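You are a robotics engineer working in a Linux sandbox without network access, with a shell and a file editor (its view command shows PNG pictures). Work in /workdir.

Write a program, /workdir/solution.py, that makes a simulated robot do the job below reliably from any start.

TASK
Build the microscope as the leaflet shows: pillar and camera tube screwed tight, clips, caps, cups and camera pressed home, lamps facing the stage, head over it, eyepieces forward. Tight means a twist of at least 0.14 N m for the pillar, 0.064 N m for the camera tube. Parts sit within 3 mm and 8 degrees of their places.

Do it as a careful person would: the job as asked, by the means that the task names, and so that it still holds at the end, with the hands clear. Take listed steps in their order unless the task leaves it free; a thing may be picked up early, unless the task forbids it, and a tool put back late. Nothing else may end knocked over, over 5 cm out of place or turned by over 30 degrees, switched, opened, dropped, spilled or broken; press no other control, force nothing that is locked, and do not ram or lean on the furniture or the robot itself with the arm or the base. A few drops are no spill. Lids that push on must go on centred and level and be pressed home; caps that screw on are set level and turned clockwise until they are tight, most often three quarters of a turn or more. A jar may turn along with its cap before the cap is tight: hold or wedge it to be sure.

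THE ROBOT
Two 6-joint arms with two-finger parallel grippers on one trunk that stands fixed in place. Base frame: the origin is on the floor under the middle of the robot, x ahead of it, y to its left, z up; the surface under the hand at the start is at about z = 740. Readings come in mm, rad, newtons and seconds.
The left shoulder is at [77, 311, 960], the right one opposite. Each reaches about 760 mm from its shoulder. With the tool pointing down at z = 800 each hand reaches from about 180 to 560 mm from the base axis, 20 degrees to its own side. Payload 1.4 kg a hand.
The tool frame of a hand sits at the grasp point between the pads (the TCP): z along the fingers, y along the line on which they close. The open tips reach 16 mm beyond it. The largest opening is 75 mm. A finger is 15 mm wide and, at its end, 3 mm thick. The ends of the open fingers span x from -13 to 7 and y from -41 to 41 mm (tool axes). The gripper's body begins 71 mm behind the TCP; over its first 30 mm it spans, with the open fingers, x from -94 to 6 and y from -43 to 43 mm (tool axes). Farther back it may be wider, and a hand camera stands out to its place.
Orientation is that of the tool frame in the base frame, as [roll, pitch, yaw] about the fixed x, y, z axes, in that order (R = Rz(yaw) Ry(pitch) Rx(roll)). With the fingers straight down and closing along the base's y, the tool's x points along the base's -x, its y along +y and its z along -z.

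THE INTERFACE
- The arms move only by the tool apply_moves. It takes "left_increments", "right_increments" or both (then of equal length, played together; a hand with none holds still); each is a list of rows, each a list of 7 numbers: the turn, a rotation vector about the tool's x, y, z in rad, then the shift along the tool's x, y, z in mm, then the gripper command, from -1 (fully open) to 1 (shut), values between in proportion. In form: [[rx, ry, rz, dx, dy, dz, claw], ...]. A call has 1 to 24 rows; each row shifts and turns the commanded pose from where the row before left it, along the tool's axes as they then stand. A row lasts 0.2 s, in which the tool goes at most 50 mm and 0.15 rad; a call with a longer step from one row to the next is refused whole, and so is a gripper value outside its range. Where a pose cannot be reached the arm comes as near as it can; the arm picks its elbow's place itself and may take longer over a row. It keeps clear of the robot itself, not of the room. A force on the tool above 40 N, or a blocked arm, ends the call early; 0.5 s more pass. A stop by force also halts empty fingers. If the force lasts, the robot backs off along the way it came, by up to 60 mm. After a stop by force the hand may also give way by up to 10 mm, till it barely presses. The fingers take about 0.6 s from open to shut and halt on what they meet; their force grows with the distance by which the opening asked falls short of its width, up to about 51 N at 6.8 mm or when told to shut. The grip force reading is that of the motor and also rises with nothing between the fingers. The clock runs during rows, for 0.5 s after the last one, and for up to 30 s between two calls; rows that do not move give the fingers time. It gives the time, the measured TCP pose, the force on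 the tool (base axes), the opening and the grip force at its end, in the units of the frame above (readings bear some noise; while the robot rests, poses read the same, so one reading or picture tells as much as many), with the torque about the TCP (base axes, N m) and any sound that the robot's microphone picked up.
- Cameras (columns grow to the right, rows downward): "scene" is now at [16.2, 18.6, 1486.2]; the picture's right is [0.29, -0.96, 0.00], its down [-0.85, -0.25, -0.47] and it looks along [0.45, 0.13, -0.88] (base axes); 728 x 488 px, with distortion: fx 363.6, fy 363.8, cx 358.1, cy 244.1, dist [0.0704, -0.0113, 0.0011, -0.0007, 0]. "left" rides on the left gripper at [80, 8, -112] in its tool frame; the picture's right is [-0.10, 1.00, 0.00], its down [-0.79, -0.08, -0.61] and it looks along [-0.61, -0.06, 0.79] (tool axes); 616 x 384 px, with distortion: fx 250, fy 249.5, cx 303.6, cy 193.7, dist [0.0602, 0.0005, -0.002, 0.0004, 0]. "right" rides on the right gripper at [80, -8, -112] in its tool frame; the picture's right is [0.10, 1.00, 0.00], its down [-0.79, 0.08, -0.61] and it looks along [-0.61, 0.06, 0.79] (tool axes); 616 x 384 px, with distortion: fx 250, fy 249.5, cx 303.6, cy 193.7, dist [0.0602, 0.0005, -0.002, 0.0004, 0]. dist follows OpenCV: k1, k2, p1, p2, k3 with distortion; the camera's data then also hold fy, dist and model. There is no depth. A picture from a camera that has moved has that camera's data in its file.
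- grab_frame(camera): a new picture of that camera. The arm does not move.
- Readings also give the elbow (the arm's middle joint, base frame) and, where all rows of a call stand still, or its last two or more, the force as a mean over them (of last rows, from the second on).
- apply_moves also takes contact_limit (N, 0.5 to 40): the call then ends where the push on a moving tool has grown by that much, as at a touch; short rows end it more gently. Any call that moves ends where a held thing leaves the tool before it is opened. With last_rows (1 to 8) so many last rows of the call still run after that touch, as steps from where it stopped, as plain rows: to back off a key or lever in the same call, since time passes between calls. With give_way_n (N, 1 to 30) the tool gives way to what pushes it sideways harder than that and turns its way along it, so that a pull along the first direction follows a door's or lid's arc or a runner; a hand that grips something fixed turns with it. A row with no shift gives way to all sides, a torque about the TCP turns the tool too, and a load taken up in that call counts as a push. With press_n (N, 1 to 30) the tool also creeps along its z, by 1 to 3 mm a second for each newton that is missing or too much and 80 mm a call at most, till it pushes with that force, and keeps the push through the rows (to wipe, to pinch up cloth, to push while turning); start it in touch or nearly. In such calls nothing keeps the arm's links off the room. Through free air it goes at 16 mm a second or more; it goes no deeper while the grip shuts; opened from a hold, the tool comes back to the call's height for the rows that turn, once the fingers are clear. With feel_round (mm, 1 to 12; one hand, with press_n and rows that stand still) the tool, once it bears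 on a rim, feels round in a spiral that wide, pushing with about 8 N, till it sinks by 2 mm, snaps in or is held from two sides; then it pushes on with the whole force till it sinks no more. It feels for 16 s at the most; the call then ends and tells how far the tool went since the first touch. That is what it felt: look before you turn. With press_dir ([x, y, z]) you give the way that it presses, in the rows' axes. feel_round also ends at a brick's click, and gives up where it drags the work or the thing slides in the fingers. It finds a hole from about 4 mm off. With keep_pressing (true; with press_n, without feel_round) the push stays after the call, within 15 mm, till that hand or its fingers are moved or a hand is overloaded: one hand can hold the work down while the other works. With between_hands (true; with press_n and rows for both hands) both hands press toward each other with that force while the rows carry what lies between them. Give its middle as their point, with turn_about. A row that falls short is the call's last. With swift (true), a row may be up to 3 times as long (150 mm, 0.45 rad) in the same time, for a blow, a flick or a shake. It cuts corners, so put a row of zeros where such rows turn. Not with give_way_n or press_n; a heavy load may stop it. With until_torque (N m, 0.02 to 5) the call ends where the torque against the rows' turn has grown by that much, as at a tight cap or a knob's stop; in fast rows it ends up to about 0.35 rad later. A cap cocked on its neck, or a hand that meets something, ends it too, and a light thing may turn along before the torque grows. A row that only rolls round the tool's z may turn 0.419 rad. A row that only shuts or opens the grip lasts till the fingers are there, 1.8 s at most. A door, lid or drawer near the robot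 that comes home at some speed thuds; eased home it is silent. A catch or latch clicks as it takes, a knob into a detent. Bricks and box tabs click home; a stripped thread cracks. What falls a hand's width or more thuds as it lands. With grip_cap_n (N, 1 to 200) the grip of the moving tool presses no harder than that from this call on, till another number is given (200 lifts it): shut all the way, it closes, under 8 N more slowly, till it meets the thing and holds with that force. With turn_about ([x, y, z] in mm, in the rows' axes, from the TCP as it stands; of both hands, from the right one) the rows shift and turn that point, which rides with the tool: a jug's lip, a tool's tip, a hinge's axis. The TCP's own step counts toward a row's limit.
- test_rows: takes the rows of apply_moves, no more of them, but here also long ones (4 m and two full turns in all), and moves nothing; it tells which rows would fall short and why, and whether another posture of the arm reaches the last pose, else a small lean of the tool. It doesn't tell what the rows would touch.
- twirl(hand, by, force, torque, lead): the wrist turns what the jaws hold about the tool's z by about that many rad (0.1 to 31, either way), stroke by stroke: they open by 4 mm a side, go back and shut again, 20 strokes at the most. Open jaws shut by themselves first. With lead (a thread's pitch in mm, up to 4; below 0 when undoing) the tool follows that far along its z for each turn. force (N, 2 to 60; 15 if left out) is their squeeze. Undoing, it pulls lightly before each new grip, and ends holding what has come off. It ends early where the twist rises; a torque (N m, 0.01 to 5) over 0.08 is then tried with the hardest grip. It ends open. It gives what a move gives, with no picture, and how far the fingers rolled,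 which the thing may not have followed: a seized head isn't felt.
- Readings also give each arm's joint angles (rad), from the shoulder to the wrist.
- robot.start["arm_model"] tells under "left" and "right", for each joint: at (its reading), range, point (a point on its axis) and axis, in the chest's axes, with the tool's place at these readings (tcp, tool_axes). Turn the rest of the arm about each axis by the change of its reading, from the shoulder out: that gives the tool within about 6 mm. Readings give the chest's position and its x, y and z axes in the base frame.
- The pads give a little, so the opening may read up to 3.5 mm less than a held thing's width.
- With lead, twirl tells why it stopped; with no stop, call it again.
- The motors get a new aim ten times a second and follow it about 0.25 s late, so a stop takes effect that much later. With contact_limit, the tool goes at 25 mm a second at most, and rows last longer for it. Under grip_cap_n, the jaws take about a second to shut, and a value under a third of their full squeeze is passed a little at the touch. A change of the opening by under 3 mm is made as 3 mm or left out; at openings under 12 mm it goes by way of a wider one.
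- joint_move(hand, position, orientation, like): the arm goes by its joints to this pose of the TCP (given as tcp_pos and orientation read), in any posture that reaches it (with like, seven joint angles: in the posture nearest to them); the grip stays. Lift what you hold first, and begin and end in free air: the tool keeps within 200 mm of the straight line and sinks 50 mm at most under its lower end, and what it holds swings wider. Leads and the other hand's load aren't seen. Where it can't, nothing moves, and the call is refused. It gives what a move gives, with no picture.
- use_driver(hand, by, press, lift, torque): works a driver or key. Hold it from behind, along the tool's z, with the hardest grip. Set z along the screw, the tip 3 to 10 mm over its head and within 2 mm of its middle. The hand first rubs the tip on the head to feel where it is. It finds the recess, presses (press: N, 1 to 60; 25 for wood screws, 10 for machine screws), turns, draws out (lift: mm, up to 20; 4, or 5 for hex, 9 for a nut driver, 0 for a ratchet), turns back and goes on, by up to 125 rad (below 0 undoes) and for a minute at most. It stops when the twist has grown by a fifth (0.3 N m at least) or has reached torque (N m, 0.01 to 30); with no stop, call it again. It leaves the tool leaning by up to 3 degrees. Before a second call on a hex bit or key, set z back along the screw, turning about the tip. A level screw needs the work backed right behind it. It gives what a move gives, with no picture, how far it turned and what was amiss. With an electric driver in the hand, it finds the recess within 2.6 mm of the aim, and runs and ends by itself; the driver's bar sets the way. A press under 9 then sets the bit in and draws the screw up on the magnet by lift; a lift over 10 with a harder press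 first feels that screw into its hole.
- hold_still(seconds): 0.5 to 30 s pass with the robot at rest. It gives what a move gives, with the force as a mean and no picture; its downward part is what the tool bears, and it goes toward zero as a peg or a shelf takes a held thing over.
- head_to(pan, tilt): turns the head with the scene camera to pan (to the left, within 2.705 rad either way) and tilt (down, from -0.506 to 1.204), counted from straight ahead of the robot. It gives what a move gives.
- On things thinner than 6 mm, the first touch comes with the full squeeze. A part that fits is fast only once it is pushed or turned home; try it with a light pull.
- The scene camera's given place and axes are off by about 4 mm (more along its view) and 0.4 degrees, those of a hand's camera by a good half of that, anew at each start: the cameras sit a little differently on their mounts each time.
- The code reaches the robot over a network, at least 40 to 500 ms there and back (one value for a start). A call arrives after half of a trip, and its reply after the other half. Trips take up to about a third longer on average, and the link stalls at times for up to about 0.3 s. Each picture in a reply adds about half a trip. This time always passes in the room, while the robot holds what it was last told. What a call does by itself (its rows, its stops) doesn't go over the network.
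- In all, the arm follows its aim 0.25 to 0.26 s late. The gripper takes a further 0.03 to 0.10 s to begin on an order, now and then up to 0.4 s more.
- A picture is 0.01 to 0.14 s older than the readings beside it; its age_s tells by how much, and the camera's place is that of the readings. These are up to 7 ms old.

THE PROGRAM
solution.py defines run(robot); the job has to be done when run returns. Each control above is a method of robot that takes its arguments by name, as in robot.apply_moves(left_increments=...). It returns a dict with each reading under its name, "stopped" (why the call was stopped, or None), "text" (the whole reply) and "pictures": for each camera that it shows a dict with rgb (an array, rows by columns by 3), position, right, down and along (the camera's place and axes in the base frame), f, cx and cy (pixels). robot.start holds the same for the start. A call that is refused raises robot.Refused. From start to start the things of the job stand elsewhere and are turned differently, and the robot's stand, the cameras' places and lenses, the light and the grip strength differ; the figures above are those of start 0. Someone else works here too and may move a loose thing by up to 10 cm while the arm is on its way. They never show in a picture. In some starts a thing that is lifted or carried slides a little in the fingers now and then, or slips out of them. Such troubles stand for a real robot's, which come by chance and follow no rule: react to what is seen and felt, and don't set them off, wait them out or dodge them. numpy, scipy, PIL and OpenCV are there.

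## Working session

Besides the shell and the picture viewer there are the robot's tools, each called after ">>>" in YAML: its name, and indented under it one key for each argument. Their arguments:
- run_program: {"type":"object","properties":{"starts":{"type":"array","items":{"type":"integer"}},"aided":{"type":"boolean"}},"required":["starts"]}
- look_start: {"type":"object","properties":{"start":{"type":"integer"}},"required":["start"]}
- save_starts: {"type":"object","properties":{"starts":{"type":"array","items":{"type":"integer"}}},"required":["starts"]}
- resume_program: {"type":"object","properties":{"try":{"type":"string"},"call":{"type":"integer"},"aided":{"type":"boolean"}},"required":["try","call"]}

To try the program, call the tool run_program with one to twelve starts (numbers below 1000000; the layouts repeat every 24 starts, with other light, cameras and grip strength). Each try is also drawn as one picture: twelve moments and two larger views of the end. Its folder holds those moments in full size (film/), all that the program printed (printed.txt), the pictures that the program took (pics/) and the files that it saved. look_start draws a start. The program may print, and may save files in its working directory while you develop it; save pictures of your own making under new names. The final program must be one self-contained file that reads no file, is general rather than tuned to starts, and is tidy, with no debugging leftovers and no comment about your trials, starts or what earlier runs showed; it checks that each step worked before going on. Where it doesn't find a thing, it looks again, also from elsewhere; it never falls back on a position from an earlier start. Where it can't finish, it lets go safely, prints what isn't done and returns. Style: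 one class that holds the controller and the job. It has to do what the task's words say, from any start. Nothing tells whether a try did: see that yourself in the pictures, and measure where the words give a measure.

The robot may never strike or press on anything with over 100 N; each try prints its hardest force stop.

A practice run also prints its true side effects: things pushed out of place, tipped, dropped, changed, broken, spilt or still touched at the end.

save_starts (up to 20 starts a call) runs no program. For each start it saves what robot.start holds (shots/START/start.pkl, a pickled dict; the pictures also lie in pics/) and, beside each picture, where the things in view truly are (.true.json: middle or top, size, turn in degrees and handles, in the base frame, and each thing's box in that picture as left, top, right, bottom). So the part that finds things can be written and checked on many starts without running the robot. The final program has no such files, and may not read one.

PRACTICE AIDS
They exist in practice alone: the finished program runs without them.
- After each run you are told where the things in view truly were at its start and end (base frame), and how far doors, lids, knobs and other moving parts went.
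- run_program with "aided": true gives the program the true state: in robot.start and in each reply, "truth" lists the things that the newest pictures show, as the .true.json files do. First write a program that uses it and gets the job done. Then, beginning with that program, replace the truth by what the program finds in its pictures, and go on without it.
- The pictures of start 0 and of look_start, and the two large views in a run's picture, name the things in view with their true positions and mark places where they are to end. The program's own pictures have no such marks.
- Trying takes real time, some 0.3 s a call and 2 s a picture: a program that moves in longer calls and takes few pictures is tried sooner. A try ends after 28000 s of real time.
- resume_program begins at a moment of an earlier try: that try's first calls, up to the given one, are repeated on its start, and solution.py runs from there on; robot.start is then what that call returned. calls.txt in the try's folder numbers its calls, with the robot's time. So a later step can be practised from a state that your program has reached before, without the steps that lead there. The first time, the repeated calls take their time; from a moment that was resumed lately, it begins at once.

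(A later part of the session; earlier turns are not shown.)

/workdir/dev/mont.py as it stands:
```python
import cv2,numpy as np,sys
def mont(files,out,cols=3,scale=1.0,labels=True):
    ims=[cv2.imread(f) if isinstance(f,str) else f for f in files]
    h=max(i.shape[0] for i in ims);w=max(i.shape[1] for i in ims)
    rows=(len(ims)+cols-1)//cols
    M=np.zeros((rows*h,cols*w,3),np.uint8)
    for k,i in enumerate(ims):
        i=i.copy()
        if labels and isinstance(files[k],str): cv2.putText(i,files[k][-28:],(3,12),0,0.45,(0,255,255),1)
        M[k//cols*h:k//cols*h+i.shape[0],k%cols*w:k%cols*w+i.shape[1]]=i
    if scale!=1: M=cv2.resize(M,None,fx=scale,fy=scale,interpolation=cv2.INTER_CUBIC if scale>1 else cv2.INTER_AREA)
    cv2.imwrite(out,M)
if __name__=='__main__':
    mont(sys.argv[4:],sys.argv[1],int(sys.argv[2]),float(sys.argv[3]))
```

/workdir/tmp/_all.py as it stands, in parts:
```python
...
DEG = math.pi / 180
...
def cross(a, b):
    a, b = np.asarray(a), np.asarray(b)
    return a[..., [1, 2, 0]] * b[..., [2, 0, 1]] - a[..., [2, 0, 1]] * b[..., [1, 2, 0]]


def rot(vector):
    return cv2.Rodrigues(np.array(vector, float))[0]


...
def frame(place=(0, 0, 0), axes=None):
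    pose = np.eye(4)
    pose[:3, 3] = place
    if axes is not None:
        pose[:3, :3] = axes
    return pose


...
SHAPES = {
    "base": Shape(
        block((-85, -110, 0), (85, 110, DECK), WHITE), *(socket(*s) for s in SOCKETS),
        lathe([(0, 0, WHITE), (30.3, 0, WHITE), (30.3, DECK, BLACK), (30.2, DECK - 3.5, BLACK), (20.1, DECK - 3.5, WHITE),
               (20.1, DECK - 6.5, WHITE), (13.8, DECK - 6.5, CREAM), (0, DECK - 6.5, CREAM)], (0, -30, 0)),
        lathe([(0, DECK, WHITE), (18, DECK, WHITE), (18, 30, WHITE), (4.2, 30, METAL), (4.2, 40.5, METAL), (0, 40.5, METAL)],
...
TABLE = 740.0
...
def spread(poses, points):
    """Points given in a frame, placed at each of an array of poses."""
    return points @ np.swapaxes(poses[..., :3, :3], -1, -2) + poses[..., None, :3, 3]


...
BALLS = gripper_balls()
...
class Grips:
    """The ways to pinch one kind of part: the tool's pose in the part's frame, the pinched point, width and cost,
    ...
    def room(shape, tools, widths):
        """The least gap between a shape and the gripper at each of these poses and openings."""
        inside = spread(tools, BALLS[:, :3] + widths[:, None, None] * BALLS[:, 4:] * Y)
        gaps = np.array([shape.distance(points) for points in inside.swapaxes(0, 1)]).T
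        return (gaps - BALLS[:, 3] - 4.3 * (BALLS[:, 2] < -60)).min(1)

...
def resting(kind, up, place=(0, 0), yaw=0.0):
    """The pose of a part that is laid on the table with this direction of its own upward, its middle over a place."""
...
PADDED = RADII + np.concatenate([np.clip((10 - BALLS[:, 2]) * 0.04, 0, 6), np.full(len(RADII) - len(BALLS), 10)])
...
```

```bash
cd /workdir; cat src/h_space.py
```

```text
# ---------------------------------------------------------------- free room, and the ways through it

FAR = 30.0
OTHER = {"left": "right", "right": "left"}
PARK = np.array([0, -0.7, 1.6, 0.3, 0, 0])
SIGHT = np.linspace([18, 0, -15], [70, 0, -115], 9)
PADDED = RADII + np.concatenate([np.clip((10 - BALLS[:, 2]) * 0.04, 0, 6), np.full(len(RADII) - len(BALLS), 10)])


class Space:
    """What one arm may run into. Postures are true joint angles, and a gap is never counted as more than FAR.

    For plans, the other arm is taken to be parked."""

    def __init__(self, belief, hand, without=(), parked=False):
        self.hand, self.foot, self.mat, self.floor, self.failed = hand, belief.foot(hand), belief.mat, belief.floor, belief.failed
        self.bend = belief.bend(hand, belief.read[hand])
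        self.solids = [(thing.shape, belief.pose(thing)) for thing in belief.things
                       if thing not in without and thing.holder != hand]
        self.solids += [(BENCH, frame([0, self.mat[0, 1], TABLE])), (TRUNK, np.eye(4))]
        other = OTHER[hand]
        self.other = apply(belief.foot(other), balls(other, PARK if parked else belief.posture(other), belief.width[other]))

    def postures(self, tools):
        return backward(self.hand, inverse(self.foot) @ tools)

    def tools(self, postures):
        return self.foot @ forward(self.hand, postures)

    def slack(self, postures):
        return slack(postures - self.bend)

    def gap(self, points, radii, solids=None):
        """The least gap between the surroundings and each row of balls."""
        gaps = np.minimum(points[..., 2] - self.floor, (self.mat[1] + 8 - points[..., :2]).min(-1)) - radii
        shape, gaps, points = gaps.shape, gaps.ravel(), points.reshape(-1, 3)
        radii = np.broadcast_to(radii, shape).ravel()
        low, high = points.min(0) - radii.max() - FAR, points.max(0) + radii.max() + FAR
        for solid, pose in self.solids if solids is None else solids:
            middle, reach = apply(pose, solid.middle), np.abs(pose[:3, :3]) @ (solid.high - solid.middle)
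            if (middle + reach > low).all() and (middle - reach < high).all():
                near = np.flatnonzero(points[:, 2] - radii < middle[2] + reach[2] + FAR)
                near = near[(np.abs(points[near] - middle) - reach).max(1) < radii[near] + FAR]
                gaps[near] = np.minimum(gaps[near], solid.distance((points[near] - pose[:3, 3]) @ pose[:3, :3]) - radii[near])
        near = np.flatnonzero(SIDE[self.hand] * points[:, 1] - radii < (SIDE[self.hand] * self.other[:, 1] + RADII).max() + FAR)
        if len(near):
            big = RADII > 12
            apart = cdist(points[near], self.other[big]) - RADII[big] - 15
            gaps[near] = np.minimum(gaps[near], apart.min(1) - radii[near])
        return np.minimum(gaps.reshape(shape), FAR)

    def clearance(self, postures, width, load=None):
        """The gaps that the fingertips leave, and those of the rest of the arm with its load (a shape and its pose)."""
        gaps = self.gap(apply(self.foot, balls(self.hand, postures, width)), PADDED)
        tips = np.flatnonzero(BALLS[:, 2] > -10)
        rest = np.delete(gaps, tips, -1).min(-1)
        if load is not None:
            rest = np.minimum(rest, self.gap(spread(self.tools(postures) @ load[1], load[0].sparse), 2).min(-1))
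        return gaps[..., tips].min(-1), rest

    def passable(self, start, end, width, load, margin):
        """Whether the joints may go straight from one posture to another; near the ends the margin shrinks."""
        ends = self.tools(np.linspace(start, end, 6))
        far = np.linalg.norm(np.diff(ends[:, :3, 3], axis=0), axis=1).sum() + 150 * np.abs(end - start)[3:].max()
        share = np.linspace(0, 1, int(far / 20) + 3)
        gaps = np.minimum(*self.clearance(start + share[:, None] * (end - start), width, load))
        return (gaps >= np.minimum(margin, np.minimum(gaps[0] + 0.1 * far * share, gaps[-1] + 0.1 * far * (1 - share)) - 1)).all()

    def route(self, start, end, width, load=None):
        """Postures that lead from one posture to another, or None."""
        if self.passable(start, end, width, load, 20):
            return [end]
        random, ends = np.random.default_rng(1), self.tools(np.array([start, end]))
        steps = (unit(random.normal(0, 1, (2, 14, 3)) + Z - ends[:, None, :3, 2]) * random.uniform(30, 150, (2, 14, 1)))
        steps[:, :3], steps[:, 3:5] = np.outer([40, 80, 140], [-0.3, 0, 1]), -ends[:, None, :3, 2] * [[40], [90]]
        near = self.postures(frames(ends[:, None, :3, 3] + steps, ends[:, None, :3, :3])).reshape(-1, 6)
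        share = random.uniform(0, 1, (300, 1))
        vias = start + share * (end - start)
        vias += random.uniform(0, 0.8, (300, 1)) * (PARK - vias) * [0.3, 1, 1, 1, 0.5, 0] + random.normal(0, 0.2, (300, 6))
        vias = np.vstack([near[self.slack(near) > 0.05], vias[self.slack(vias) > 0.1]])
        nodes = np.vstack([start, end, vias[np.minimum(*self.clearance(vias, width, load)) > 12][:90]])
        lengths = cdist(nodes * [3, 3, 2, 1, 1, 0.5], nodes * [3, 3, 2, 1, 1, 0.5]) + 0.3
        for margin in (20, 9):
            graph, checked = lengths.copy(), set()
            for _ in range(250):
                cost, before = dijkstra(graph, indices=1, return_predecessors=True)
                if not np.isfinite(cost[0]):
                    break
                path = [0]
                while path[-1] != 1:
                    path.append(before[path[-1]])
                for a, b in zip(path, path[1:]):
                    if (a, b) not in checked and not self.passable(nodes[a], nodes[b], width, load, margin):
                        graph[a, b] = graph[b, a] = np.inf
                        break
                    checked.add((a, b))
                else:
                    return list(nodes[path[1:]])
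        return None

    def access(self, grips, tools, out, spare, exact=True, graze=0.3):
        """What it costs to take or leave a part at each row of tool poses, one for each of its grips, when the part
        leaves along out, the fingers open by spare and the margins round the gripper may be cut into by graze."""
        costs, open_ = np.full(tools.shape[:2], np.inf), tools[..., 2, 2] < 0.2
        tools, which = tools[open_], np.nonzero(open_)[1]
        stages = np.stack([tools, tools @ frame(-35 * Z), frames(tools[:, :3, 3] + out, tools[:, :3, :3])], 1)
        postures = self.postures(stages)
        room = self.slack(postures).min(1)
        cost = np.where(room > 0.045 - 0.02 * graze, grips.costs[which] + 0.12 / np.maximum(room, 0.01), np.inf)
        cost += 3 * np.maximum(1.15 - postures[:, 0, 2], 0)
        for failed in self.failed:
            cost += 3 * np.maximum(1 - np.linalg.norm((tools - failed) * [1, 1, 1, 0.02], axis=(1, 2)), 0)
        good = np.flatnonzero(np.isfinite(cost))
        if len(good):
            low = (spread(tools[good], BALLS[:, :3])[..., 2] - PADDED[:len(BALLS)]).min(1)
            cost[good[low < TABLE - graze]] = np.inf
        for stage in range(3 if exact else 0):
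            good = np.flatnonzero(np.isfinite(cost))
            if len(good):
                tips, rest = self.clearance(postures[good, stage], np.minimum(grips.widths + spare, 75)[which[good]])
                squeeze = 1.5 / (np.maximum(rest, -0.8) + 1.5) + 1 / (np.maximum(tips, -0.5) + 1.5)
                cost[good] += np.where((tips > -graze) & (rest > 0.5 - 2 * graze), squeeze * (1 if stage == 0 else 0.4), np.inf)
        good = np.flatnonzero(np.isfinite(cost) & exact)
        if len(good):
            cost[good] += np.clip(-self.gap(spread(tools[good], SIGHT), 8, self.solids[:-2]).min(1) / 6, 0, 1.5)
        costs[open_] = cost
        return costs


class Stop:
    """A pose that a part may be taken from or left at, with its twins and what each grip of each hand costs there.

    With skews, the fingers may come at the part turned by so much about the vertical; it swings in as they shut."""

    def __init__(self, kind, poses, out, cost=0.0, seated=False, skews=(0,)):
        self.grips, self.out, self.cost, self.seated, self.exact = Grips.of(kind), out, cost, seated, False
        self.poses, self.skews = np.repeat(poses, len(skews), 0), np.tile(skews, len(poses))
        self.spares = np.minimum(self.grips.spares, 7 if seated else 14) + 30 * max(skews)

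    def tools(self, twins=slice(None)):
        tools, turns = self.poses[twins, None] @ self.grips.tools, spin(2, self.skews[twins])[..., None, :, :]
        points = spread(self.poses[twins], self.grips.points)
        return frames(points - (turns @ points[..., None])[..., 0], turns) @ tools if self.skews.any() else tools

    def rate(self, spaces, exact, graze=0.3):
        costs = np.hstack([space.access(self.grips, self.tools(), self.out, self.spares, exact, graze) for space in spaces])
        costs += 6 * np.abs(self.skews)[:, None] + np.where(np.tile(self.grips.weak, len(spaces)) & self.seated, np.inf, 0)
        self.exact, self.twin, self.costs = exact, costs.argmin(0), costs.min(0) + (0 if exact else 0.9)


class Leg:
    """One hand takes a part at one stop and leaves it at the next. The tool's pose as it comes (take), once the part
    has lined up (grip) and the pinched point count from the part, whose pose is this one at first and goal at last."""

    def __init__(self, hand, grip, pose, start, twin, end, end_twin):
        grips, own = start.grips, inverse(pose) @ start.poses[twin]
        self.hand, self.start, self.end, self.width, self.spare = hand, start, end, grips.widths[grip], start.spares[grip]
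        self.take, self.grip = inverse(pose) @ start.tools([twin])[0, grip], own @ grips.tools[grip]
        self.point, self.goal = apply(own, grips.points[grip]), end.poses[end_twin] @ inverse(own)


def free_spots(belief, part, clear):
    """Places on the mat with the most room round them, spread over what the arms reach and away from points to keep clear."""
    low, high = belief.mat
    grid = np.mgrid[max(low[0] + 45, 240):600:20, low[1] + 60:high[1] - 60:20].reshape(2, -1).T
    room = np.full(len(grid), 140.0)
    for thing in belief.things:
        if thing is not part:
            room = np.minimum(room, cdist(grid, apply(belief.pose(thing), thing.shape.cloud[::3])[:, :2]).min(1))
    for point in clear:
        room[np.linalg.norm(grid - point[:2], axis=1) < 150] = 0
    room -= np.hypot(*(part.shape.high - part.shape.middle)[:2]) if part.kind not in ("lamp", "clip") else part.shape.radius
    room = np.minimum(room, np.minimum(high[1] - grid[:, 1], 200) - 70)
    spots = []
    for wish in ((380, 0), (300, 0), (460, 0), (380, 130), (380, -130), (400, 300), (400, -300), (300, 200), (300, -200)):
        merit = np.where(room > 10, np.minimum(room, 70) - 0.3 * np.linalg.norm(grid - wish, axis=1), -np.inf)
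        for spot in spots:
            merit[np.linalg.norm(grid - spot, axis=1) < 45] = -np.inf
        if np.isfinite(merit.max()):
            spots.append(grid[merit.argmax()])
    return spots


def table_stops(belief, part, clear=()):
    """The ways to lay a part on free places of the mat: as is usual for it, or as it lies now."""
    ups, now = RESTS[part.kind], resting(part.kind, belief.pose(part)[2, :3])[2, :3]
    if all(abs(now[2] - up[2]) > 0.3 if part.kind in ROUND else angle(now, resting(part.kind, up)[2, :3]) > 0.5 for up in ups):
        ups = ups + [now]
    return [Stop(part.kind, twins(part.kind, resting(part.kind, up, spot, yaw)), 25 * Z, 2.0)
            for spot in free_spots(belief, part, clear) for up in ups
            for yaw in np.arange(1 if part.kind in ROUND and up is Z else 12) * 4 * STEP]


def last_resorts(belief, part):
    """Ways to leave a held part just over the mat that suit the grip as it is; the lower it then lies the better."""
    stops, spots = [], free_spots(belief, part, ())
    for tilt in np.arange(-3, 3) * 12 * DEG:
        tool = frame(axes=spin(1, math.pi + tilt))
        pose = tool @ part.pose
        pose = shifted(pose, -apply(pose, part.shape.centre) * [1, 1, 0])
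        low = min(apply(pose, part.shape.cloud)[:, 2].min(), (apply(tool, BALLS[:, :3])[:, 2] - PADDED[:len(BALLS)]).min())
        poses = [frames([*spot, TABLE - low], spin(2, np.arange(12) * 4 * STEP)) @ pose for spot in spots]
        stops += [Stop(part.kind, there, 25 * Z, 0.5 * (apply(pose, part.shape.centre)[2] - low)) for there in poses]
    return stops


def seat_stops(belief, part, seat):
    """The seat as a stop; a part that swivels there may also be put in turned, at a cost."""
    pose = belief.pose(seat.parent) @ seat.pose @ frame(seat.drop * Z)
    out = pose[:3, 2] * (seat.entry + 12)
    if seat.kind in ROUND:
        return [Stop(seat.kind, about_z(pose, np.arange(24) * 2 * STEP), out, 0, True)]
    stops, space = [], Space(belief, "left", [part, seat.parent], True)
    for yaw in np.arange(-11, 13) * 2 * STEP if seat.kind != "camera" else np.arange(4) * 2 * STEP:
        sweep = about_z(pose, np.linspace(0, yaw, int(abs(yaw) / STEP) + 1))
        above = SHAPES[seat.kind].sparse[SHAPES[seat.kind].sparse[:, 2] > 1]
        gaps = space.gap(spread(sweep, above), 0).min(1)
        if gaps.min() >= min(gaps[0] - 0.3, 3):
            stops.append(Stop(seat.kind, twins(seat.kind, sweep[-1]), out, 1.5 + abs(yaw) if yaw else 0, True))
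    return stops


def plan(belief, part, goals, hands=tuple(SIDE)):
    """The cheapest way of a part to one of these stops, over the table where need be. Gives its cost and its legs."""
    kind, count = part.kind, len(Grips.of(part.kind).tools)
    spaces, pose = [Space(belief, hand, [part], True) for hand in hands], belief.pose(part)
    stops, best = [None] + goals, (np.inf, [])
    for stop in stops[1:]:
        stop.rate(spaces, False)
    for by_table, skewed in ((False, False), (True, False), (True, True)):
        if skewed or not by_table:
            skews = np.arange(-4, 5) * 10 * DEG if skewed and not (kind in ROUND and abs(pose[2, 2]) > 0.7) else (0,)
            stops[0] = Stop(kind, twins(kind, pose), Z * (45 if kind == "head" else 25), skews=skews)
            stops[0].rate([Space(belief, hand, (), True) for hand in hands] if skewed else spaces, True, 1.2)
        else:
            for stop in table_stops(belief, part):
                stop.rate(spaces, False)
                stops.append(stop)
        while True:
            costs, fees = np.array([stop.costs for stop in stops]), np.array([stop.cost for stop in stops])
            final = np.array([stop in goals for stop in stops])
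            total, trails = np.where(np.arange(len(stops)) == 0, 0, np.inf), [[] for _ in stops]
            for _ in range(4 if by_table else 1):
                holding = np.where(final, np.inf, total)[:, None] + costs
                reached = holding.min(0) + costs + fees[:, None]
                trails = [trails[holding[:, grip].argmin()] + [(holding[:, grip].argmin(), grip, i)]
                          if reached[i, grip] < total[i] else trails[i] for i, grip in enumerate(reached.argmin(1))]
                total = np.minimum(total, reached.min(1))
            end = np.where(final, total, np.inf).argmin()
            unsure = [stops[i] for _, _, i in trails[end] if not stops[i].exact]
            if not unsure:
                break
            unsure[-1].rate(spaces, True)
        if final[end] and np.isfinite(total[end]):
            best = total[end], [Leg(hands[grip // count], grip % count, stops[a].poses[0] if a else pose, stops[a], stops[a].twin[grip],
                                    stops[b], stops[b].twin[grip]) for a, grip, b in trails[end]]
        if best[0] < (12 if by_table else 6):
            break
    return best


def neighbours(belief, part):
    """The loose parts within a gripper's width of a part, nearest first, and those of them that lie in its way up."""
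    gaps, upon, pose = {}, [], belief.pose(part)
    for thing in belief.of(*HANDLES):
        if thing is not part and thing.holder is None and not thing.lost:
            cloud = apply(thing.pose, thing.shape.cloud)
            gaps[thing] = part.shape.distance(apply(inverse(pose), cloud)).min()
            if gaps[thing] < 20 and any(part.shape.distance(apply(inverse(pose), cloud - h * Z)).min() < min(gaps[thing], 0) - 1
                                        for h in range(2, 22, 2)):
                upon.append(thing)
    return sorted((thing for thing in gaps if gaps[thing] < 100), key=gaps.get), upon


def best_goal(belief, part, stops):
    """The cost, the stop and the pose at which a held part is best left, with the grip as it truly is."""
    space, tool = Space(belief, part.holder), inverse(part.pose)
    grip = SimpleNamespace(costs=np.zeros(1), widths=np.array([belief.width[part.holder] + 1]))
    best = (np.inf, None, None)
    for stop in stops:
        poses = stop.poses
        if part.kind in ROUND and len(poses) == 2:
            poses = about_z(poses[0], np.arange(48) * STEP)
            poses = poses[np.abs((poses @ tool)[:, 2, 1]) < 0.3]
        if len(poses):
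            costs = space.access(grip, (poses @ tool)[:, None], stop.out, 7, graze=1.8)[:, 0] + stop.cost
            if costs.min() < best[0]:
                best = costs.min(), stop, poses[costs.argmin()]
    return best


def best_stroke(belief, part, yaw, hands=tuple(SIDE)):
    """The grip that turns a seated part best about its axis by this angle, or by as much of it as one stroke can.

    Gives a leg from the part's present pose to that at the stroke's end, and the stroke's angle; or None."""
    pose, grips, count = belief.pose(part), Grips.of(part.kind), max(math.ceil(abs(yaw) / STEP - 1e-6), 1)
    if part.kind in ROUND:
        starts = about_z(pose, np.arange(48) * math.copysign(STEP, yaw))
        poses, rows = starts, (np.arange(48)[:, None] + np.arange(count + 1)) % 48
    else:
        starts = twins(part.kind, pose)
        poses = np.concatenate([about_z(start, np.linspace(0, yaw, count + 1)) for start in starts])
        rows = np.arange(len(poses)).reshape(len(starts), -1)
    stop, best = Stop(part.kind, starts, np.zeros(3), 0, True), (np.inf,)
    lean = 1 + grips.tools[:, 2, 2]
    for hand in hands:
        costs = Space(belief, hand, [part], True).access(grips, poses[:, None] @ grips.tools, np.zeros(3), 10)
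        costs = np.maximum.accumulate(costs[rows], 1)[:, 1:] + 2 * lean
        costs += 2.5 * count / np.arange(1, count + 1)[:, None]
        best = min(best, (costs.min(), hand, *np.unravel_index(costs.argmin(), costs.shape)))
    if len(best) == 1 or not np.isfinite(best[0]):
        return None
    _, hand, twin, length, grip = best
    return Leg(hand, grip, pose, stop, twin, stop, twin), yaw * (length + 1) / count


def best_stamp(belief, part, hands=tuple(SIDE)):
    """The hand and the tool's pose, in a seated part's frame, that bring both fingertips to bear on its top; or None."""
    height, width = TOPS[part.kind]
    tilts = np.repeat(np.arange(-8, 6) * STEP, 24)
    axes = spin(2, np.tile(np.arange(24) * 2 * STEP, 14)) @ spin(1, math.pi + tilts)
    corners = np.column_stack([np.clip(2.2 - 40 * tilts, -3, 7.5), 0 * tilts, 16.2 + 0 * tilts])
    tools = frames(height * Z - (axes @ corners[..., None])[..., 0], axes)
    stamps = SimpleNamespace(widths=np.full(len(tools), width), costs=2 * tilts ** 2)
    pose = belief.pose(part)
    costs = np.array([Space(belief, hand, [part], True).access(stamps, (pose @ tools)[None], 12 * pose[:3, 2], 0)[0] for hand in hands])
    which, best = np.unravel_index(costs.argmin(), costs.shape)
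    return (hands[which], tools[best]) if np.isfinite(costs.min()) else None
```

```bash
cd /workdir; cat src/f_belief.py; cat dev/t46.py; cat dev/t21.py
```

```text
# ---------------------------------------------------------------- what is known of the arms and the things

OFFSET, FLEX, LASH, PLAY, FOOT, MOUNT = (slice(i, i + 6) for i in range(0, 36, 6))
PLAY_SPREAD = np.array([0.8, 0.9, 1.2, 2, 2, 2]) * 1e-3
ARM_ERRORS = np.concatenate([np.zeros(6), [0, 0.8, 0.3, 7.4, 9, 0], [-1.5, -0.5, -0.1, -0.5, 0, -1], np.zeros(18)]) * 1e-3
ARM_SPREAD = np.concatenate([[0.02, 0.02, 0.02, 0.05, 0.03, 0.04], [0, 0.001, 0.002, 0.005, 0.007, 0], np.full(6, 0.001),
                             PLAY_SPREAD, [14, 10, 8, 0.004, 0.006, 0.004], [1.8, 1.8, 2.5, 0.004, 0.004, 0.004]])
SCENE_SPREAD = np.array([4, 4, 7, 0.008, 0.008, 0.008])
FIRST = {"left": 0, "right": 36, "scene": 72, "things": 78}
KIT = ["leaflet", "base", "wide tray", "small tray", "head", "arm", "pillar", "sleeve", "camera", "plate", "filter",
       "tube", "eyepiece", "eyepiece", "cup", "cup", "cap", "lamp", "lamp", "clip", "clip"]
NOWHERE = frame([-1e4, 0, -1e4])


def both(axes):
    return np.kron(np.eye(2), axes[:3, :3])


def doubt(shift, turn):
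    """The covariance of a step with these deviations in mm and degrees, one number or three for each."""
    return np.diag(np.concatenate([np.broadcast_to(shift, 3), np.broadcast_to(turn, 3) * DEG]) ** 2)


class Thing:
    """A part or a fixture. Its pose counts from its holder: the room (None), a hand's name or another thing."""

    def __init__(self, kind):
        self.kind, self.shape, self.pose, self.holder = kind, SHAPES[kind], NOWHERE, None
        self.seat, self.pinched, self.clues, self.sure, self.turns = None, None, [], False, 0.0

    @property
    def lost(self):
        return self.holder is None and self.pose[2, 3] < 0


class Belief:
    """One Kalman filter over the errors of the arms and the cameras and the poses of all things."""

    def __init__(self):
        self.things, self.errors = [Thing(kind) for kind in KIT], np.concatenate([ARM_ERRORS, ARM_ERRORS, np.zeros(6)])
        self.covariance = np.diag(np.concatenate([ARM_SPREAD, ARM_SPREAD, SCENE_SPREAD, np.zeros(6 * len(KIT))]) ** 2)
        self.read, self.width, self.mounts, self.greens, self.mat, self.floor = {}, {}, {}, {}, None, TABLE
        self.failed = []
        self.way, self.push = ({hand: np.zeros(6) for hand in SIDE} for _ in range(2))

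    def span(self, owner, part=slice(0, 6)):
        first = FIRST[owner] if isinstance(owner, str) else FIRST["things"] + 6 * self.things.index(owner)
        return slice(first + part.start, first + part.stop)

    def take_reading(self, hand, joints, width):
        """An arm's play changes as it moves, so what was learnt of it fades."""
        kept = math.exp(-np.linalg.norm(joints - self.read.get(hand, joints)) / 0.35)
        span = self.span(hand, PLAY)
        self.errors[span] *= kept
        self.covariance[span] *= kept
        self.covariance[:, span] *= kept
        self.covariance[span, span] += (1 - kept ** 2) * np.diag(PLAY_SPREAD ** 2)
        self.way[hand] = np.clip(self.way[hand] + (joints - self.read.get(hand, joints)) / 0.0015, -1, 1)
        self.read[hand], self.width[hand] = joints, width

    def distrust(self, hand):
        """Allows that an arm stands well off what its readings tell, for as long as it stays near this posture."""
        span = self.span(hand, PLAY)
        self.covariance[span, span] += np.diag(ARM_SPREAD[OFFSET] / 3) ** 2

    def arms(self):
        return {hand: (self.read[hand], self.width[hand], self.way[hand], self.push[hand]) for hand in SIDE}

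    def recall(self, arms):
        """Takes the arms to be as they were at another time."""
        for hand, (read, width, way, push) in arms.items():
            self.take_reading(hand, read, width)
            self.way[hand], self.push[hand] = way, push

    def state(self):
        return self.errors.copy(), self.covariance.copy(), [thing.pose for thing in self.things], self.arms()

    def restore(self, state):
        self.recall(state[3])
        self.errors, self.covariance = state[0].copy(), state[1].copy()
        for thing, pose in zip(self.things, state[2]):
            thing.pose = pose

    def of(self, *kinds):
        return [thing for thing in self.things if thing.kind in kinds]

    def held(self, hand):
        return next((thing for thing in self.things if thing.holder == hand), None)

    def torques(self, hand, read):
        """What weighs on an arm's joints: itself, its load and the push that it gives."""
        return burden(hand, read, *self.load(hand)) - self.push[hand]

    def load(self, hand):
        """The weight that a hand carries and where it acts, in the tool's frame."""
        part = self.held(hand)
        return (WEIGHTS.get(part.kind, 0), apply(part.pose, part.shape.centre)) if part else ()

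    def bend(self, hand, read):
        """What has to be added to an arm's readings to get its true joint angles."""
        offset, flex, lash, play = (self.errors[self.span(hand, part)] for part in (OFFSET, FLEX, LASH, PLAY))
        return offset + flex * self.torques(hand, read) + lash * self.way[hand] + play

    def posture(self, hand):
        return self.read[hand] + self.bend(hand, self.read[hand])

    def foot(self, hand):
        """Takes an arm's nominal frame to the room's."""
        return nudged(frame(shoulder(hand)), self.errors[self.span(hand, FOOT)]) @ frame(-shoulder(hand))

    def locate(self, owner):
        """The pose of a hand's tool or of a thing, and its step for a step of each of the filter's unknowns."""
        slopes = np.zeros((6, len(self.covariance)))
        if owner is None:
            return np.eye(4), slopes
        if isinstance(owner, str):
            joints, foot = self.posture(owner), self.foot(owner)
            pose, moves = foot @ forward(owner, joints), both(foot) @ jacobian(owner, joints)
            slopes[:, self.span(owner, OFFSET)] = slopes[:, self.span(owner, PLAY)] = moves
            slopes[:, self.span(owner, FLEX)] = moves * self.torques(owner, self.read[owner])
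            slopes[:, self.span(owner, LASH)] = moves * self.way[owner]
            slopes[:, self.span(owner, FOOT)] = lever(pose[:3, 3] - shoulder(owner))
            return pose, slopes
        holder, slopes = self.locate(owner.holder)
        pose = holder @ owner.pose
        slopes = lever(pose[:3, 3] - holder[:3, 3]) @ slopes
        slopes[:, self.span(owner)] += both(pose)
        return pose, slopes

    def pose(self, owner):
        if owner is None:
            return np.eye(4)
        if isinstance(owner, str):
            return self.foot(owner) @ forward(owner, self.posture(owner))
        return self.pose(owner.holder) @ owner.pose

    def camera(self, name, picture):
        if name == "scene":
            pose, slopes, span = picture.read, np.zeros((6, len(self.covariance))), self.span(name)
        else:
            tool, slopes = self.locate(name)
            mount = self.mounts.setdefault(name, inverse(forward(name, self.read[name])) @ picture.read)
            pose, span = tool @ mount, self.span(name, MOUNT)
            slopes = lever(pose[:3, 3] - tool[:3, 3]) @ slopes
        slopes[:, span] += both(pose)
        return pose @ nudged(np.eye(4), self.errors[span]), slopes

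    def place(self, thing, pose, covariance=np.zeros((6, 6))):
        """Sets a thing down in the room; the covariance is that of a step of its middle, in the room's axes."""
        thing.holder = None
        self.pin(thing, pose, 0)
        self.loosen(thing, covariance)

    def loosen(self, thing, covariance, step=np.zeros(6)):
        """Allows that a thing has moved against its holder; counted as a step of its middle in the room's axes."""
        own = lever(-thing.shape.middle) @ both(self.pose(thing)).T
        self.covariance[self.span(thing), self.span(thing)] += own @ covariance @ own.T
        thing.pose = thing.pose @ nudged(np.eye(4), own @ step)

    def in_grip(self, part, shift, turn):
        """The covariance of a step of a held part's middle, for deviations at the pinched point in the tool's axes."""
        moves = lever(self.pose(part)[:3, :3] @ (part.shape.middle - part.pinched)) @ both(self.pose(part.holder))
        return moves @ doubt(shift, turn) @ moves.T

    def pin(self, thing, pose, covariance):
        """Sets a thing's pose against its holder afresh; the covariance is that of a step in its own frame."""
        span, thing.pose = self.span(thing), pose
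        self.covariance[span] = self.covariance[:, span] = 0
        self.covariance[span, span] = covariance

    def hand_over(self, thing, holder):
        """From now on a thing rides with another holder."""
        (pose, slopes), (base, base_slopes), span = self.locate(thing), self.locate(holder), self.span(thing)
        change = np.eye(len(self.covariance))
        change[span] = both(pose).T @ (slopes - lever(pose[:3, 3] - base[:3, 3]) @ base_slopes)
        self.covariance = change @ self.covariance @ change.T
        thing.holder, thing.pose = holder, inverse(base) @ pose

    def update(self, slopes, information, gradient, floor):
        """Takes in evidence on the step that slopes stand for, which is never better than floor."""
        shared = self.covariance @ slopes.T
        gain = shared @ np.linalg.inv(np.eye(len(slopes)) + information @ (slopes @ shared + floor))
        change = gain @ gradient
        self.covariance -= gain @ information @ shared.T
        self.covariance = (self.covariance + self.covariance.T) / 2
        self.errors += change[:FIRST["things"]]
        for thing in self.things:
            thing.pose = thing.pose @ nudged(np.eye(4), change[self.span(thing)])

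    def constrain(self, slopes, wanted, deviation):
        """Takes in that the steps which slopes stand for have these values."""
        information = np.diag(1 / np.broadcast_to(deviation, len(slopes)) ** 2)
        self.update(slopes, information, information @ wanted, 0)

    def between(self, thing, other, point):
        """The slopes of a thing's step against another thing or a hand, taken at a point of the room."""
        (a, slopes), (b, other_slopes) = self.locate(thing), self.locate(other)
        return lever(point - a[:3, 3]) @ slopes - lever(point - b[:3, 3]) @ other_slopes

    def scene(self, *hands):
        """The shapes and poses of all things, then of the four fingers, then of the rest of the robot."""
        fingers, rest = [], [(TRUNK, np.eye(4))]
        for hand in hands or SIDE:
            tool, joints = self.pose(hand), apply(self.foot(hand), skeleton(hand, self.posture(hand))[1])
            fingers += [(FINGERS[way], tool @ frame(way * self.width[hand] / 2 * Y)) for way in (1, -1)]
            rest += [(link, frame(a, rot(swing(Z, b - a)))) for link, a, b in zip(LINKS, joints[1:], joints[2:])]
            rest.append((GRIPPER, tool))
        return [(thing.shape, self.pose(thing)) for thing in self.things] + fingers + rest

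    def observe(self, name, picture, thing, least=0.42, extra=None):
        """Fits a thing, or with thing = 0 or 1 a finger of the camera's hand, and learns from it if it fits.

        Gives the share of its edges that were found, or None if it is out of sight. With extra, the thing may have
        moved by a step of that covariance, and nothing is learnt: the share comes with the step that was seen."""
        scene, (camera, camera_slopes) = self.scene(), self.camera(name, picture)
        if isinstance(thing, Thing):
            index, (pose, slopes) = self.things.index(thing), self.locate(thing)
        else:
            index, (tool, slopes) = len(self.things) + 2 * list(SIDE).index(name) + thing, self.locate(name)
            pose = scene[index][1]
            slopes = lever(pose[:3, 3] - tool[:3, 3]) @ slopes
        shape = scene[index][0]
        slopes = slopes - lever(pose[:3, 3] - camera[:3, 3]) @ camera_slopes
        sight = apply(pose, shape.middle) - camera[:3, 3]
        blur = 0.2 + 0.12 * np.linalg.norm(sight) / picture.lens[0, 0]
        floor = doubt(blur, blur / shape.radius / DEG)
        floor[:3, :3] += np.outer(sight, sight) * (blur / shape.radius) ** 2
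        to_origin = lever(-pose[:3, :3] @ shape.middle)
        floor = to_origin @ floor @ to_origin.T
        prior = slopes @ self.covariance @ slopes.T + floor + (0 if extra is None else to_origin @ extra @ to_origin.T)
        fit = align(picture, camera, scene, index, prior)
        if fit is None:
            return None
        step, information, gradient, share = fit
        if extra is not None:
            return share, lever(pose[:3, :3] @ shape.middle) @ step
        if step @ np.linalg.solve(prior, step) > 40:
            return 0.0
        if share > least:
            self.update(slopes, information, gradient, floor)
        return share


from lib import *
for k in HANDLES:
    t0=time.time(); g=Grips.of(k); print(k,len(g.tools),np.unique(g.spares,return_counts=True)[1],np.percentile(g.costs,[0,25,50,90]),'%.1fs'%(time.time()-t0))
for k,up in (('clip',X),('lamp',X)):
    g=Grips.of(k); T=resting(k,up)@g.tools; m=(np.abs(T[:,2,1])<0.1)&(T[:,2,2]<-0.5)&(np.abs(g.tools[:,2,1])<0.1)&(g.tools[:,2,2]<0)&(g.points[:,2]<20)
    low=(spread(T,BALLS[:,:3])[...,2]-PADDED[:len(BALLS)]).min(1)-TABLE; m&=low>-1.2
    print(k,sorted({(round(np.degrees(np.arcsin(t[2,0]))),round(p[2]),round(c,1),int(s),round(l,1)) for t,p,c,s,l in zip(T[m].tolist() and T[m],g.points[m].tolist(),g.costs[m].tolist(),g.spares[m],low[m].tolist()) if abs(t[2,0])>0.3}))
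import os
from lib import *
cv2.setNumThreads(1)
for s in map(int,sys.argv[1:]):
    B=found_belief(s); base=B.of('base')[0]; t0=time.time(); line=[]; done=[base]
    for group in leaflet_steps():
        for i,seat in enumerate(group):
            ps=[t for t in done if t.kind==seat.on]; seat.parent=ps[i%len(ps)]
            c=[t for t in B.of(seat.kind) if t not in done]; c.sort(key=lambda t:t.lost); part=c[0]
            if part.lost: line.append(seat.kind+' ?')
            else:
                cost,legs=plan(B,part,seat_stops(B,part,seat)); S=B.pose(seat.parent)@seat.pose; near,upon=neighbours(B,part)
                if not legs and seat.on in('head','tube','eyepiece'):
                    head=B.of('head')[0]
                    for y in (30,-30,60,-60):
                        head.pose=about_z(head.seat.pose,y*DEG); line.append('y%d %.1f'%(y,plan(B,part,seat_stops(B,part,seat))[0])); head.pose=head.seat.pose
                for t in near if not legs else ():
                    c0,l0=plan(B,t,table_stops(B,t,[B.pose(part)[:3,3]])); line.append('aside %s %.1f'%(t.kind,c0))
                    if l0: t.pose=l0[0].goal; cost,legs=plan(B,part,seat_stops(B,part,seat))
                    if legs: line.append('now %.1f'%cost); break
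                def d(l): return l.hand[0].upper()+'%d>%d'%tuple(np.degrees(np.arccos(-p[2,2].clip(-1,1)))+.5 for p in ((part.pose if l is legs[0] else l.start.poses[0])@l.take,l.goal@l.grip))
                if upon or cost>float(os.environ.get('OVER',11)): line.append('%s %s %.0f '%(seat.kind[:4],part.pose[:2,3].round().astype(int),cost)+','.join(map(d,legs))+(' y%d'%round(np.degrees(rotvec(inverse(S)@legs[-1].end.poses[0])[2])) if legs and legs[-1].end.cost else '')+(' UPON %s'%[t.kind for t in upon] if upon else '')+(' near %s'%[t.kind for t in near] if not legs else ''))
            part.holder,part.pose,part.seat=seat.parent,seat.pose.copy(),seat; done.append(part)
    print('%d (%d,%d) %.0fs: '%(s,*base.pose[:2,3],time.time()-t0)+' | '.join(line),flush=True)
```

```bash
cd /workdir/dev; export OMP_NUM_THREADS=1; cat > t47.py <<'EOF'
from lib import *
import lib
sh=SHAPES['lamp']
R=resting('lamp',X); print(R.round(2))
for closing in (np.array([0,1.,0]),np.array([0,-1.,0])):
  for z in (8,10,11.5,13.5,16):
    for pad in ((2.2,14),(5,13.7),(2.2,15.3),(6,15)):
      line=[]
      for tilt in (15,22.5,26,30,37.5):
        for sg in (1,-1):
          down=rot(sg*(90-tilt)*DEG*closing)@(-Z)
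          axes=np.column_stack([cross(closing,down),closing,down])
          T=frame(z*Z-axes@[pad[0],0,pad[1]],axes)
          W=R@T
          if W[2,2]>-0.3: continue
          r0=Grips.room(sh,T[None],np.array([14.6]))[0]
          rr=[min(Grips.room(sh,(T@frame(-b*Z))[None],np.array([14.6+s]))[0] for b in (0,12)) for s in (7,10,14)]
          low=(spread(W[None],BALLS[:,:3])[...,2]-PADDED[:len(BALLS)]).min()-TABLE
          line.append('%+.0f/%+.0f r %.1f|%.1f %.1f %.1f low %.1f'%(tilt,np.degrees(np.arcsin(W[2,0])),r0,*rr,low))
      print(closing[1],z,pad,' ; '.join(line))
EOF
python t47.py
```

```text
[[  0.     0.    -1.    26.39]
 [  0.06   1.     0.    14.87]
 [  1.    -0.06  -0.   747.29]
 [  0.     0.     0.     1.  ]]
1.0 8 (2.2, 14) +15/-15 r 0.0|3.5 5.0 7.0 low 4.0 ; +22/-22 r 0.0|3.5 5.0 7.0 low 3.5 ; +26/-26 r 0.0|3.5 5.0 7.0 low 3.3 ; +30/-30 r 0.0|3.5 5.0 7.0 low 3.1 ; +38/-37 r 0.0|3.5 5.0 7.0 low 2.8
1.0 8 (5, 13.7) +15/-15 r 0.0|3.5 5.0 7.0 low 4.4 ; +22/-22 r 0.0|3.5 5.0 7.0 low 4.3 ; +26/-26 r 0.0|3.5 5.0 7.0 low 4.3 ; +30/-30 r 0.0|3.5 5.0 7.0 low 4.3 ; +38/-37 r 0.1|3.6 5.1 7.1 low 4.3
1.0 8 (2.2, 15.3) +15/-15 r 0.0|3.5 5.0 7.0 low 5.2 ; +22/-22 r 0.0|3.5 5.0 7.0 low 4.7 ; +26/-26 r 0.0|3.5 5.0 7.0 low 4.5 ; +30/-30 r 0.0|3.5 5.0 7.0 low 4.3 ; +38/-37 r 0.0|3.5 5.0 7.0 low 3.8
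1.0 8 (6, 15) +15/-15 r 0.0|3.5 5.0 7.0 low 5.9 ; +22/-22 r 0.0|3.5 5.0 7.0 low 5.9 ; +26/-26 r 0.0|3.5 5.0 7.0 low 5.9 ; +30/-30 r 0.0|3.5 5.0 7.0 low 5.9 ; +38/-37 r 0.0|3.5 5.0 7.0 low 5.9
1.0 10 (2.2, 14) +15/-15 r 0.0|3.5 5.0 7.0 low 4.0 ; +22/-22 r 0.0|3.5 5.0 7.0 low 3.5 ; +26/-26 r 0.0|3.5 5.0 7.0 low 3.3 ; +30/-30 r 0.0|3.5 5.0 7.0 low 3.1 ; +38/-37 r 0.0|3.5 5.0 7.0 low 2.8
1.0 10 (5, 13.7) +15/-15 r 0.0|3.5 5.0 7.0 low 4.4 ; +22/-22 r 0.0|3.5 5.0 7.0 low 4.3 ; +26/-26 r 0.0|3.5 5.0 7.0 low 4.3 ; +30/-30 r 0.0|3.5 5.0 7.0 low 4.3 ; +38/-37 r 0.1|3.6 5.1 7.1 low 4.3
1.0 10 (2.2, 15.3) +15/-15 r 0.0|3.5 5.0 7.0 low 5.2 ; +22/-22 r 0.0|3.5 5.0 7.0 low 4.7 ; +26/-26 r 0.0|3.5 5.0 7.0 low 4.5 ; +30/-30 r 0.0|3.5 5.0 7.0 low 4.3 ; +38/-37 r 0.0|3.5 5.0 7.0 low 3.8
1.0 10 (6, 15) +15/-15 r 0.0|3.5 5.0 7.0 low 5.9 ; +22/-22 r 0.0|3.5 5.0 7.0 low 5.9 ; +26/-26 r 0.0|3.5 5.0 7.0 low 5.9 ; +30/-30 r 0.0|3.5 5.0 7.0 low 5.9 ; +38/-37 r 0.0|3.5 5.0 7.0 low 5.9
1.0 11.5 (2.2, 14) +15/-15 r 0.0|3.5 5.0 7.0 low 4.0 ; +22/-22 r 0.0|3.5 5.0 7.0 low 3.5 ; +26/-26 r 0.0|3.5 5.0 7.0 low 3.3 ; +30/-30 r 0.0|3.5 5.0 7.0 low 3.1 ; +38/-37 r 0.0|3.5 5.0 7.0 low 2.8
1.0 11.5 (5, 13.7) +15/-15 r 0.0|3.5 5.0 7.0 low 4.4 ; +22/-22 r 0.0|3.5 5.0 7.0 low 4.3 ; +26/-26 r 0.0|3.5 5.0 7.0 low 4.3 ; +30/-30 r 0.0|3.5 5.0 7.0 low 4.3 ; +38/-37 r 0.1|3.6 5.1 7.1 low 4.3
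1.0 11.5 (2.2, 15.3) +15/-15 r 0.0|3.5 5.0 7.0 low 5.2 ; +22/-22 r 0.0|3.5 5.0 7.0 low 4.7 ; +26/-26 r 0.0|3.5 5.0 7.0 low 4.5 ; +30/-30 r 0.0|3.5 5.0 7.0 low 4.3 ; +38/-37 r 0.0|3.5 5.0 7.0 low 3.8
1.0 11.5 (6, 15) +15/-15 r 0.0|3.5 5.0 7.0 low 5.9 ; +22/-22 r 0.0|3.5 5.0 7.0 low 5.9 ; +26/-26 r 0.0|3.5 5.0 7.0 low 5.9 ; +30/-30 r 0.0|3.5 5.0 7.0 low 5.9 ; +38/-37 r 0.0|3.5 5.0 7.0 low 5.9
1.0 13.5 (2.2, 14) +15/-15 r 0.0|3.5 5.0 7.0 low 4.0 ; +22/-22 r 0.0|3.5 5.0 7.0 low 3.5 ; +26/-26 r 0.0|3.5 5.0 7.0 low 3.3 ; +30/-30 r 0.0|3.5 5.0 7.0 low 3.1 ; +38/-37 r 0.0|3.5 5.0 7.0 low 2.8
1.0 13.5 (5, 13.7) +15/-15 r 0.0|3.5 5.0 7.0 low 4.4 ; +22/-22 r 0.0|3.5 5.0 7.0 low 4.3 ; +26/-26 r 0.0|3.5 5.0 7.0 low 4.3 ; +30/-30 r 0.0|3.5 5.0 7.0 low 4.3 ; +38/-37 r 0.1|3.6 5.1 7.1 low 4.3
1.0 13.5 (2.2, 15.3) +15/-15 r 0.0|3.5 5.0 7.0 low 5.2 ; +22/-22 r 0.0|3.5 5.0 7.0 low 4.7 ; +26/-26 r 0.0|3.5 5.0 7.0 low 4.5 ; +30/-30 r 0.0|3.5 5.0 7.0 low 4.3 ; +38/-37 r 0.0|3.5 5.0 7.0 low 3.8
1.0 13.5 (6, 15) +15/-15 r 0.0|3.5 5.0 7.0 low 5.9 ; +22/-22 r 0.0|3.5 5.0 7.0 low 5.9 ; +26/-26 r 0.0|3.5 5.0 7.0 low 5.9 ; +30/-30 r 0.0|3.5 5.0 7.0 low 5.9 ; +38/-37 r 0.0|3.5 5.0 7.0 low 5.9
1.0 16 (2.2, 14) +15/-15 r 0.0|3.5 5.0 7.0 low 4.0 ; +22/-22 r 0.0|3.5 5.0 7.0 low 3.5 ; +26/-26 r 0.0|3.5 5.0 7.0 low 3.3 ; +30/-30 r 0.0|3.5 5.0 7.0 low 3.1 ; +38/-37 r 0.0|3.5 5.0 7.0 low 2.8
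1.0 16 (5, 13.7) +15/-15 r 0.0|3.5 5.0 7.0 low 4.4 ; +22/-22 r 0.0|3.5 5.0 7.0 low 4.3 ; +26/-26 r 0.0|3.5 5.0 7.0 low 4.3 ; +30/-30 r 0.0|3.5 5.0 7.0 low 4.3 ; +38/-37 r 0.1|3.6 5.1 7.1 low 4.3
1.0 16 (2.2, 15.3) +15/-15 r 0.0|3.5 5.0 7.0 low 5.2 ; +22/-22 r 0.0|3.5 5.0 7.0 low 4.7 ; +26/-26 r 0.0|3.5 5.0 7.0 low 4.5 ; +30/-30 r 0.0|3.5 5.0 7.0 low 4.3 ; +38/-37 r 0.0|3.5 5.0 7.0 low 3.8
1.0 16 (6, 15) +15/-15 r 0.0|3.5 5.0 7.0 low 5.9 ; +22/-22 r 0.0|3.5 5.0 7.0 low 5.9 ; +26/-26 r 0.0|3.5 5.0 7.0 low 5.9 ; +30/-30 r 0.0|3.5 5.0 7.0 low 5.9 ; +38/-37 r 0.0|3.5 5.0 7.0 low 5.9
-1.0 8 (2.2, 14) +15/+15 r 0.0|3.5 5.0 7.0 low 3.7 ; +22/+22 r 0.0|3.5 5.0 5.2 low 3.1 ; +26/+26 r 0.0|3.5 3.4 2.8 low 2.8 ; +30/+30 r 0.0|1.4 0.8 0.2 low 2.6 ; +38/+37 r -1.8|-2.7 -3.4 -4.2 low -4.7
-1.0 8 (5, 13.7) +15/+15 r 0.0|3.5 5.0 7.0 low 2.6 ; +22/+22 r 0.0|3.5 3.5 3.0 low 1.7 ; +26/+26 r 0.0|1.5 1.0 0.5 low 1.3 ; +30/+30 r 0.0|-1.0 -1.7 -2.3 low 0.9 ; +38/+37 r -1.4|-4.3 -5.6 -6.8 low -6.6
-1.0 8 (2.2, 15.3) +15/+15 r 0.0|3.5 5.0 7.0 low 4.9 ; +22/+22 r 0.0|3.5 5.0 6.1 low 4.3 ; +26/+26 r 0.0|3.5 4.1 3.6 low 4.0 ; +30/+30 r 0.0|1.8 1.4 0.8 low 3.7 ; +38/+37 r -0.6|-2.5 -3.3 -4.1 low -3.7
-1.0 8 (6, 15) +15/+15 r 0.0|3.5 5.0 7.0 low 3.6 ; +22/+22 r 0.0|3.5 3.7 3.3 low 2.6 ; +26/+26 r 0.0|1.6 1.1 0.6 low 2.1 ; +30/+30 r 0.0|-1.0 -1.9 -2.4 low 1.5 ; +38/+37 r -1.9|-4.8 -6.0 -7.5 low -6.2
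-1.0 10 (2.2, 14) +15/+15 r 0.0|3.5 5.0 7.0 low 3.7 ; +22/+22 r 0.0|3.5 4.9 4.4 low 3.1 ; +26/+26 r 0.0|2.9 2.5 2.0 low 2.8 ; +30/+30 r 0.0|0.3 -0.2 -0.8 low 2.6 ; +38/+37 r -0.6|-3.5 -4.7 -5.5 low -4.7
-1.0 10 (5, 13.7) +15/+15 r 0.0|3.5 5.0 7.0 low 2.6 ; +22/+22 r 0.0|3.2 2.8 2.3 low 1.7 ; +26/+26 r 0.0|0.8 0.2 -0.2 low 1.3 ; +30/+30 r 0.0|-1.5 -2.5 -3.2 low 0.9 ; +38/+37 r -2.2|-5.1 -6.3 -7.9 low -6.6
-1.0 10 (2.2, 15.3) +15/+15 r 0.0|3.5 5.0 7.0 low 4.9 ; +22/+22 r 0.0|3.5 5.0 5.3 low 4.3 ; +26/+26 r 0.0|3.5 3.3 2.8 low 4.0 ; +30/+30 r 0.0|1.0 0.4 -0.0 low 3.7 ; +38/+37 r -0.4|-3.2 -4.3 -5.2 low -3.7
-1.0 10 (6, 15) +15/+15 r 0.0|3.5 5.0 7.0 low 3.6 ; +22/+22 r 0.0|3.5 3.1 2.7 low 2.6 ; +26/+26 r 0.0|1.2 0.5 0.0 low 2.1 ; +30/+30 r 0.0|-1.2 -2.1 -3.0 low 1.5 ; +38/+37 r -2.6|-5.4 -6.6 -8.0 low -6.2
-1.0 11.5 (2.2, 14) +15/+15 r 0.0|3.5 5.0 7.0 low 3.7 ; +22/+22 r 0.0|3.5 4.3 3.9 low 3.1 ; +26/+26 r 0.0|2.3 1.9 1.4 low 2.8 ; +30/+30 r 0.0|-0.2 -0.9 -1.4 low 2.6 ; +38/+37 r -1.2|-3.9 -5.1 -6.4 low -4.7
-1.0 11.5 (5, 13.7) +15/+15 r 0.0|3.5 5.0 7.0 low 2.6 ; +22/+22 r 0.0|2.8 2.3 1.9 low 1.7 ; +26/+26 r 0.0|0.6 -0.2 -0.7 low 1.3 ; +30/+30 r 0.0|-1.7 -2.6 -3.6 low 0.9 ; +38/+37 r -2.8|-5.6 -6.8 -8.2 low -6.6
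-1.0 11.5 (2.2, 15.3) +15/+15 r 0.0|3.5 5.0 7.0 low 4.9 ; +22/+22 r 0.0|3.5 5.0 4.9 low 4.3 ; +26/+26 r 0.0|3.2 2.7 2.4 low 4.0 ; +30/+30 r 0.0|0.6 -0.1 -0.5 low 3.7 ; +38/+37 r -0.9|-3.5 -4.6 -5.9 low -3.7
-1.0 11.5 (6, 15) +15/+15 r 0.0|3.5 5.0 7.0 low 3.6 ; +22/+22 r 0.0|3.4 2.8 2.4 low 2.6 ; +26/+26 r 0.0|1.2 0.4 -0.2 low 2.1 ; +30/+30 r 0.0|-1.3 -2.1 -3.2 low 1.5 ; +38/+37 r -3.2|-5.8 -6.8 -8.0 low -6.2
-1.0 13.5 (2.2, 14) +15/+15 r 0.0|3.5 5.0 7.0 low 3.7 ; +22/+22 r 0.0|3.5 3.7 3.3 low 3.1 ; +26/+26 r 0.0|1.9 1.3 0.9 low 2.8 ; +30/+30 r 0.0|-0.4 -1.3 -2.0 low 2.6 ; +38/+37 r -1.8|-4.4 -5.5 -6.8 low -4.7
-1.0 13.5 (5, 13.7) +15/+15 r 0.0|3.5 5.0 7.0 low 2.6 ; +22/+22 r 0.0|2.7 2.0 1.6 low 1.7 ; +26/+26 r 0.0|0.6 -0.2 -1.0 low 1.3 ; +30/+30 r 0.0|-1.8 -2.6 -3.6 low 0.9 ; +38/+37 r -3.4|-6.1 -7.2 -8.3 low -6.6
-1.0 13.5 (2.2, 15.3) +15/+15 r 0.0|3.5 5.0 7.0 low 4.9 ; +22/+22 r 0.0|3.5 4.7 4.4 low 4.3 ; +26/+26 r 0.0|2.9 2.3 1.9 low 4.0 ; +30/+30 r 0.0|0.5 -0.4 -1.0 low 3.7 ; +38/+37 r -1.4|-3.8 -4.8 -5.9 low -3.7
-1.0 13.5 (6, 15) +15/+15 r 0.0|3.5 5.0 7.0 low 3.6 ; +22/+22 r 0.0|3.5 2.8 2.3 low 2.6 ; +26/+26 r 0.0|1.3 0.6 -0.2 low 2.1 ; +30/+30 r 0.0|-1.1 -1.9 -2.8 low 1.5 ; +38/+37 r -3.1|-5.7 -6.7 -7.5 low -6.2
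-1.0 16 (2.2, 14) +15/+15 r 0.0|3.5 5.0 7.0 low 3.7 ; +22/+22 r 0.0|3.5 3.3 2.9 low 3.1 ; +26/+26 r 0.0|1.9 1.1 0.5 low 2.8 ; +30/+30 r 0.1|-0.4 -1.2 -2.2 low 2.6 ; +38/+37 r -2.4|-4.7 -5.6 -6.5 low -4.7
-1.0 16 (5, 13.7) +15/+15 r 0.0|3.5 5.0 6.3 low 2.6 ; +22/+22 r 0.0|2.9 2.2 1.5 low 1.7 ; +26/+26 r 0.0|0.9 0.2 -0.7 low 1.3 ; +30/+30 r 0.0|-1.5 -2.2 -3.0 low 0.9 ; +38/+37 r -3.6|-5.2 -6.5 -7.4 low -6.6
-1.0 16 (2.2, 15.3) +15/+15 r 0.0|3.5 5.0 7.0 low 4.9 ; +22/+22 r 0.0|3.5 4.4 4.0 low 4.3 ; +26/+26 r 0.0|2.9 2.2 1.6 low 4.0 ; +30/+30 r 0.0|0.6 -0.1 -1.0 low 3.7 ; +38/+37 r -1.8|-3.8 -4.6 -5.4 low -3.7
-1.0 16 (6, 15) +15/+15 r 0.0|3.5 5.0 6.3 low 3.6 ; +22/+22 r 0.0|3.5 3.2 2.5 low 2.6 ; +26/+26 r 0.0|1.8 1.2 0.4 low 2.1 ; +30/+30 r 0.0|-0.6 -1.2 -1.9 low 1.5 ; +38/+37 r -2.7|-4.4 -5.6 -6.0 low -6.2
```

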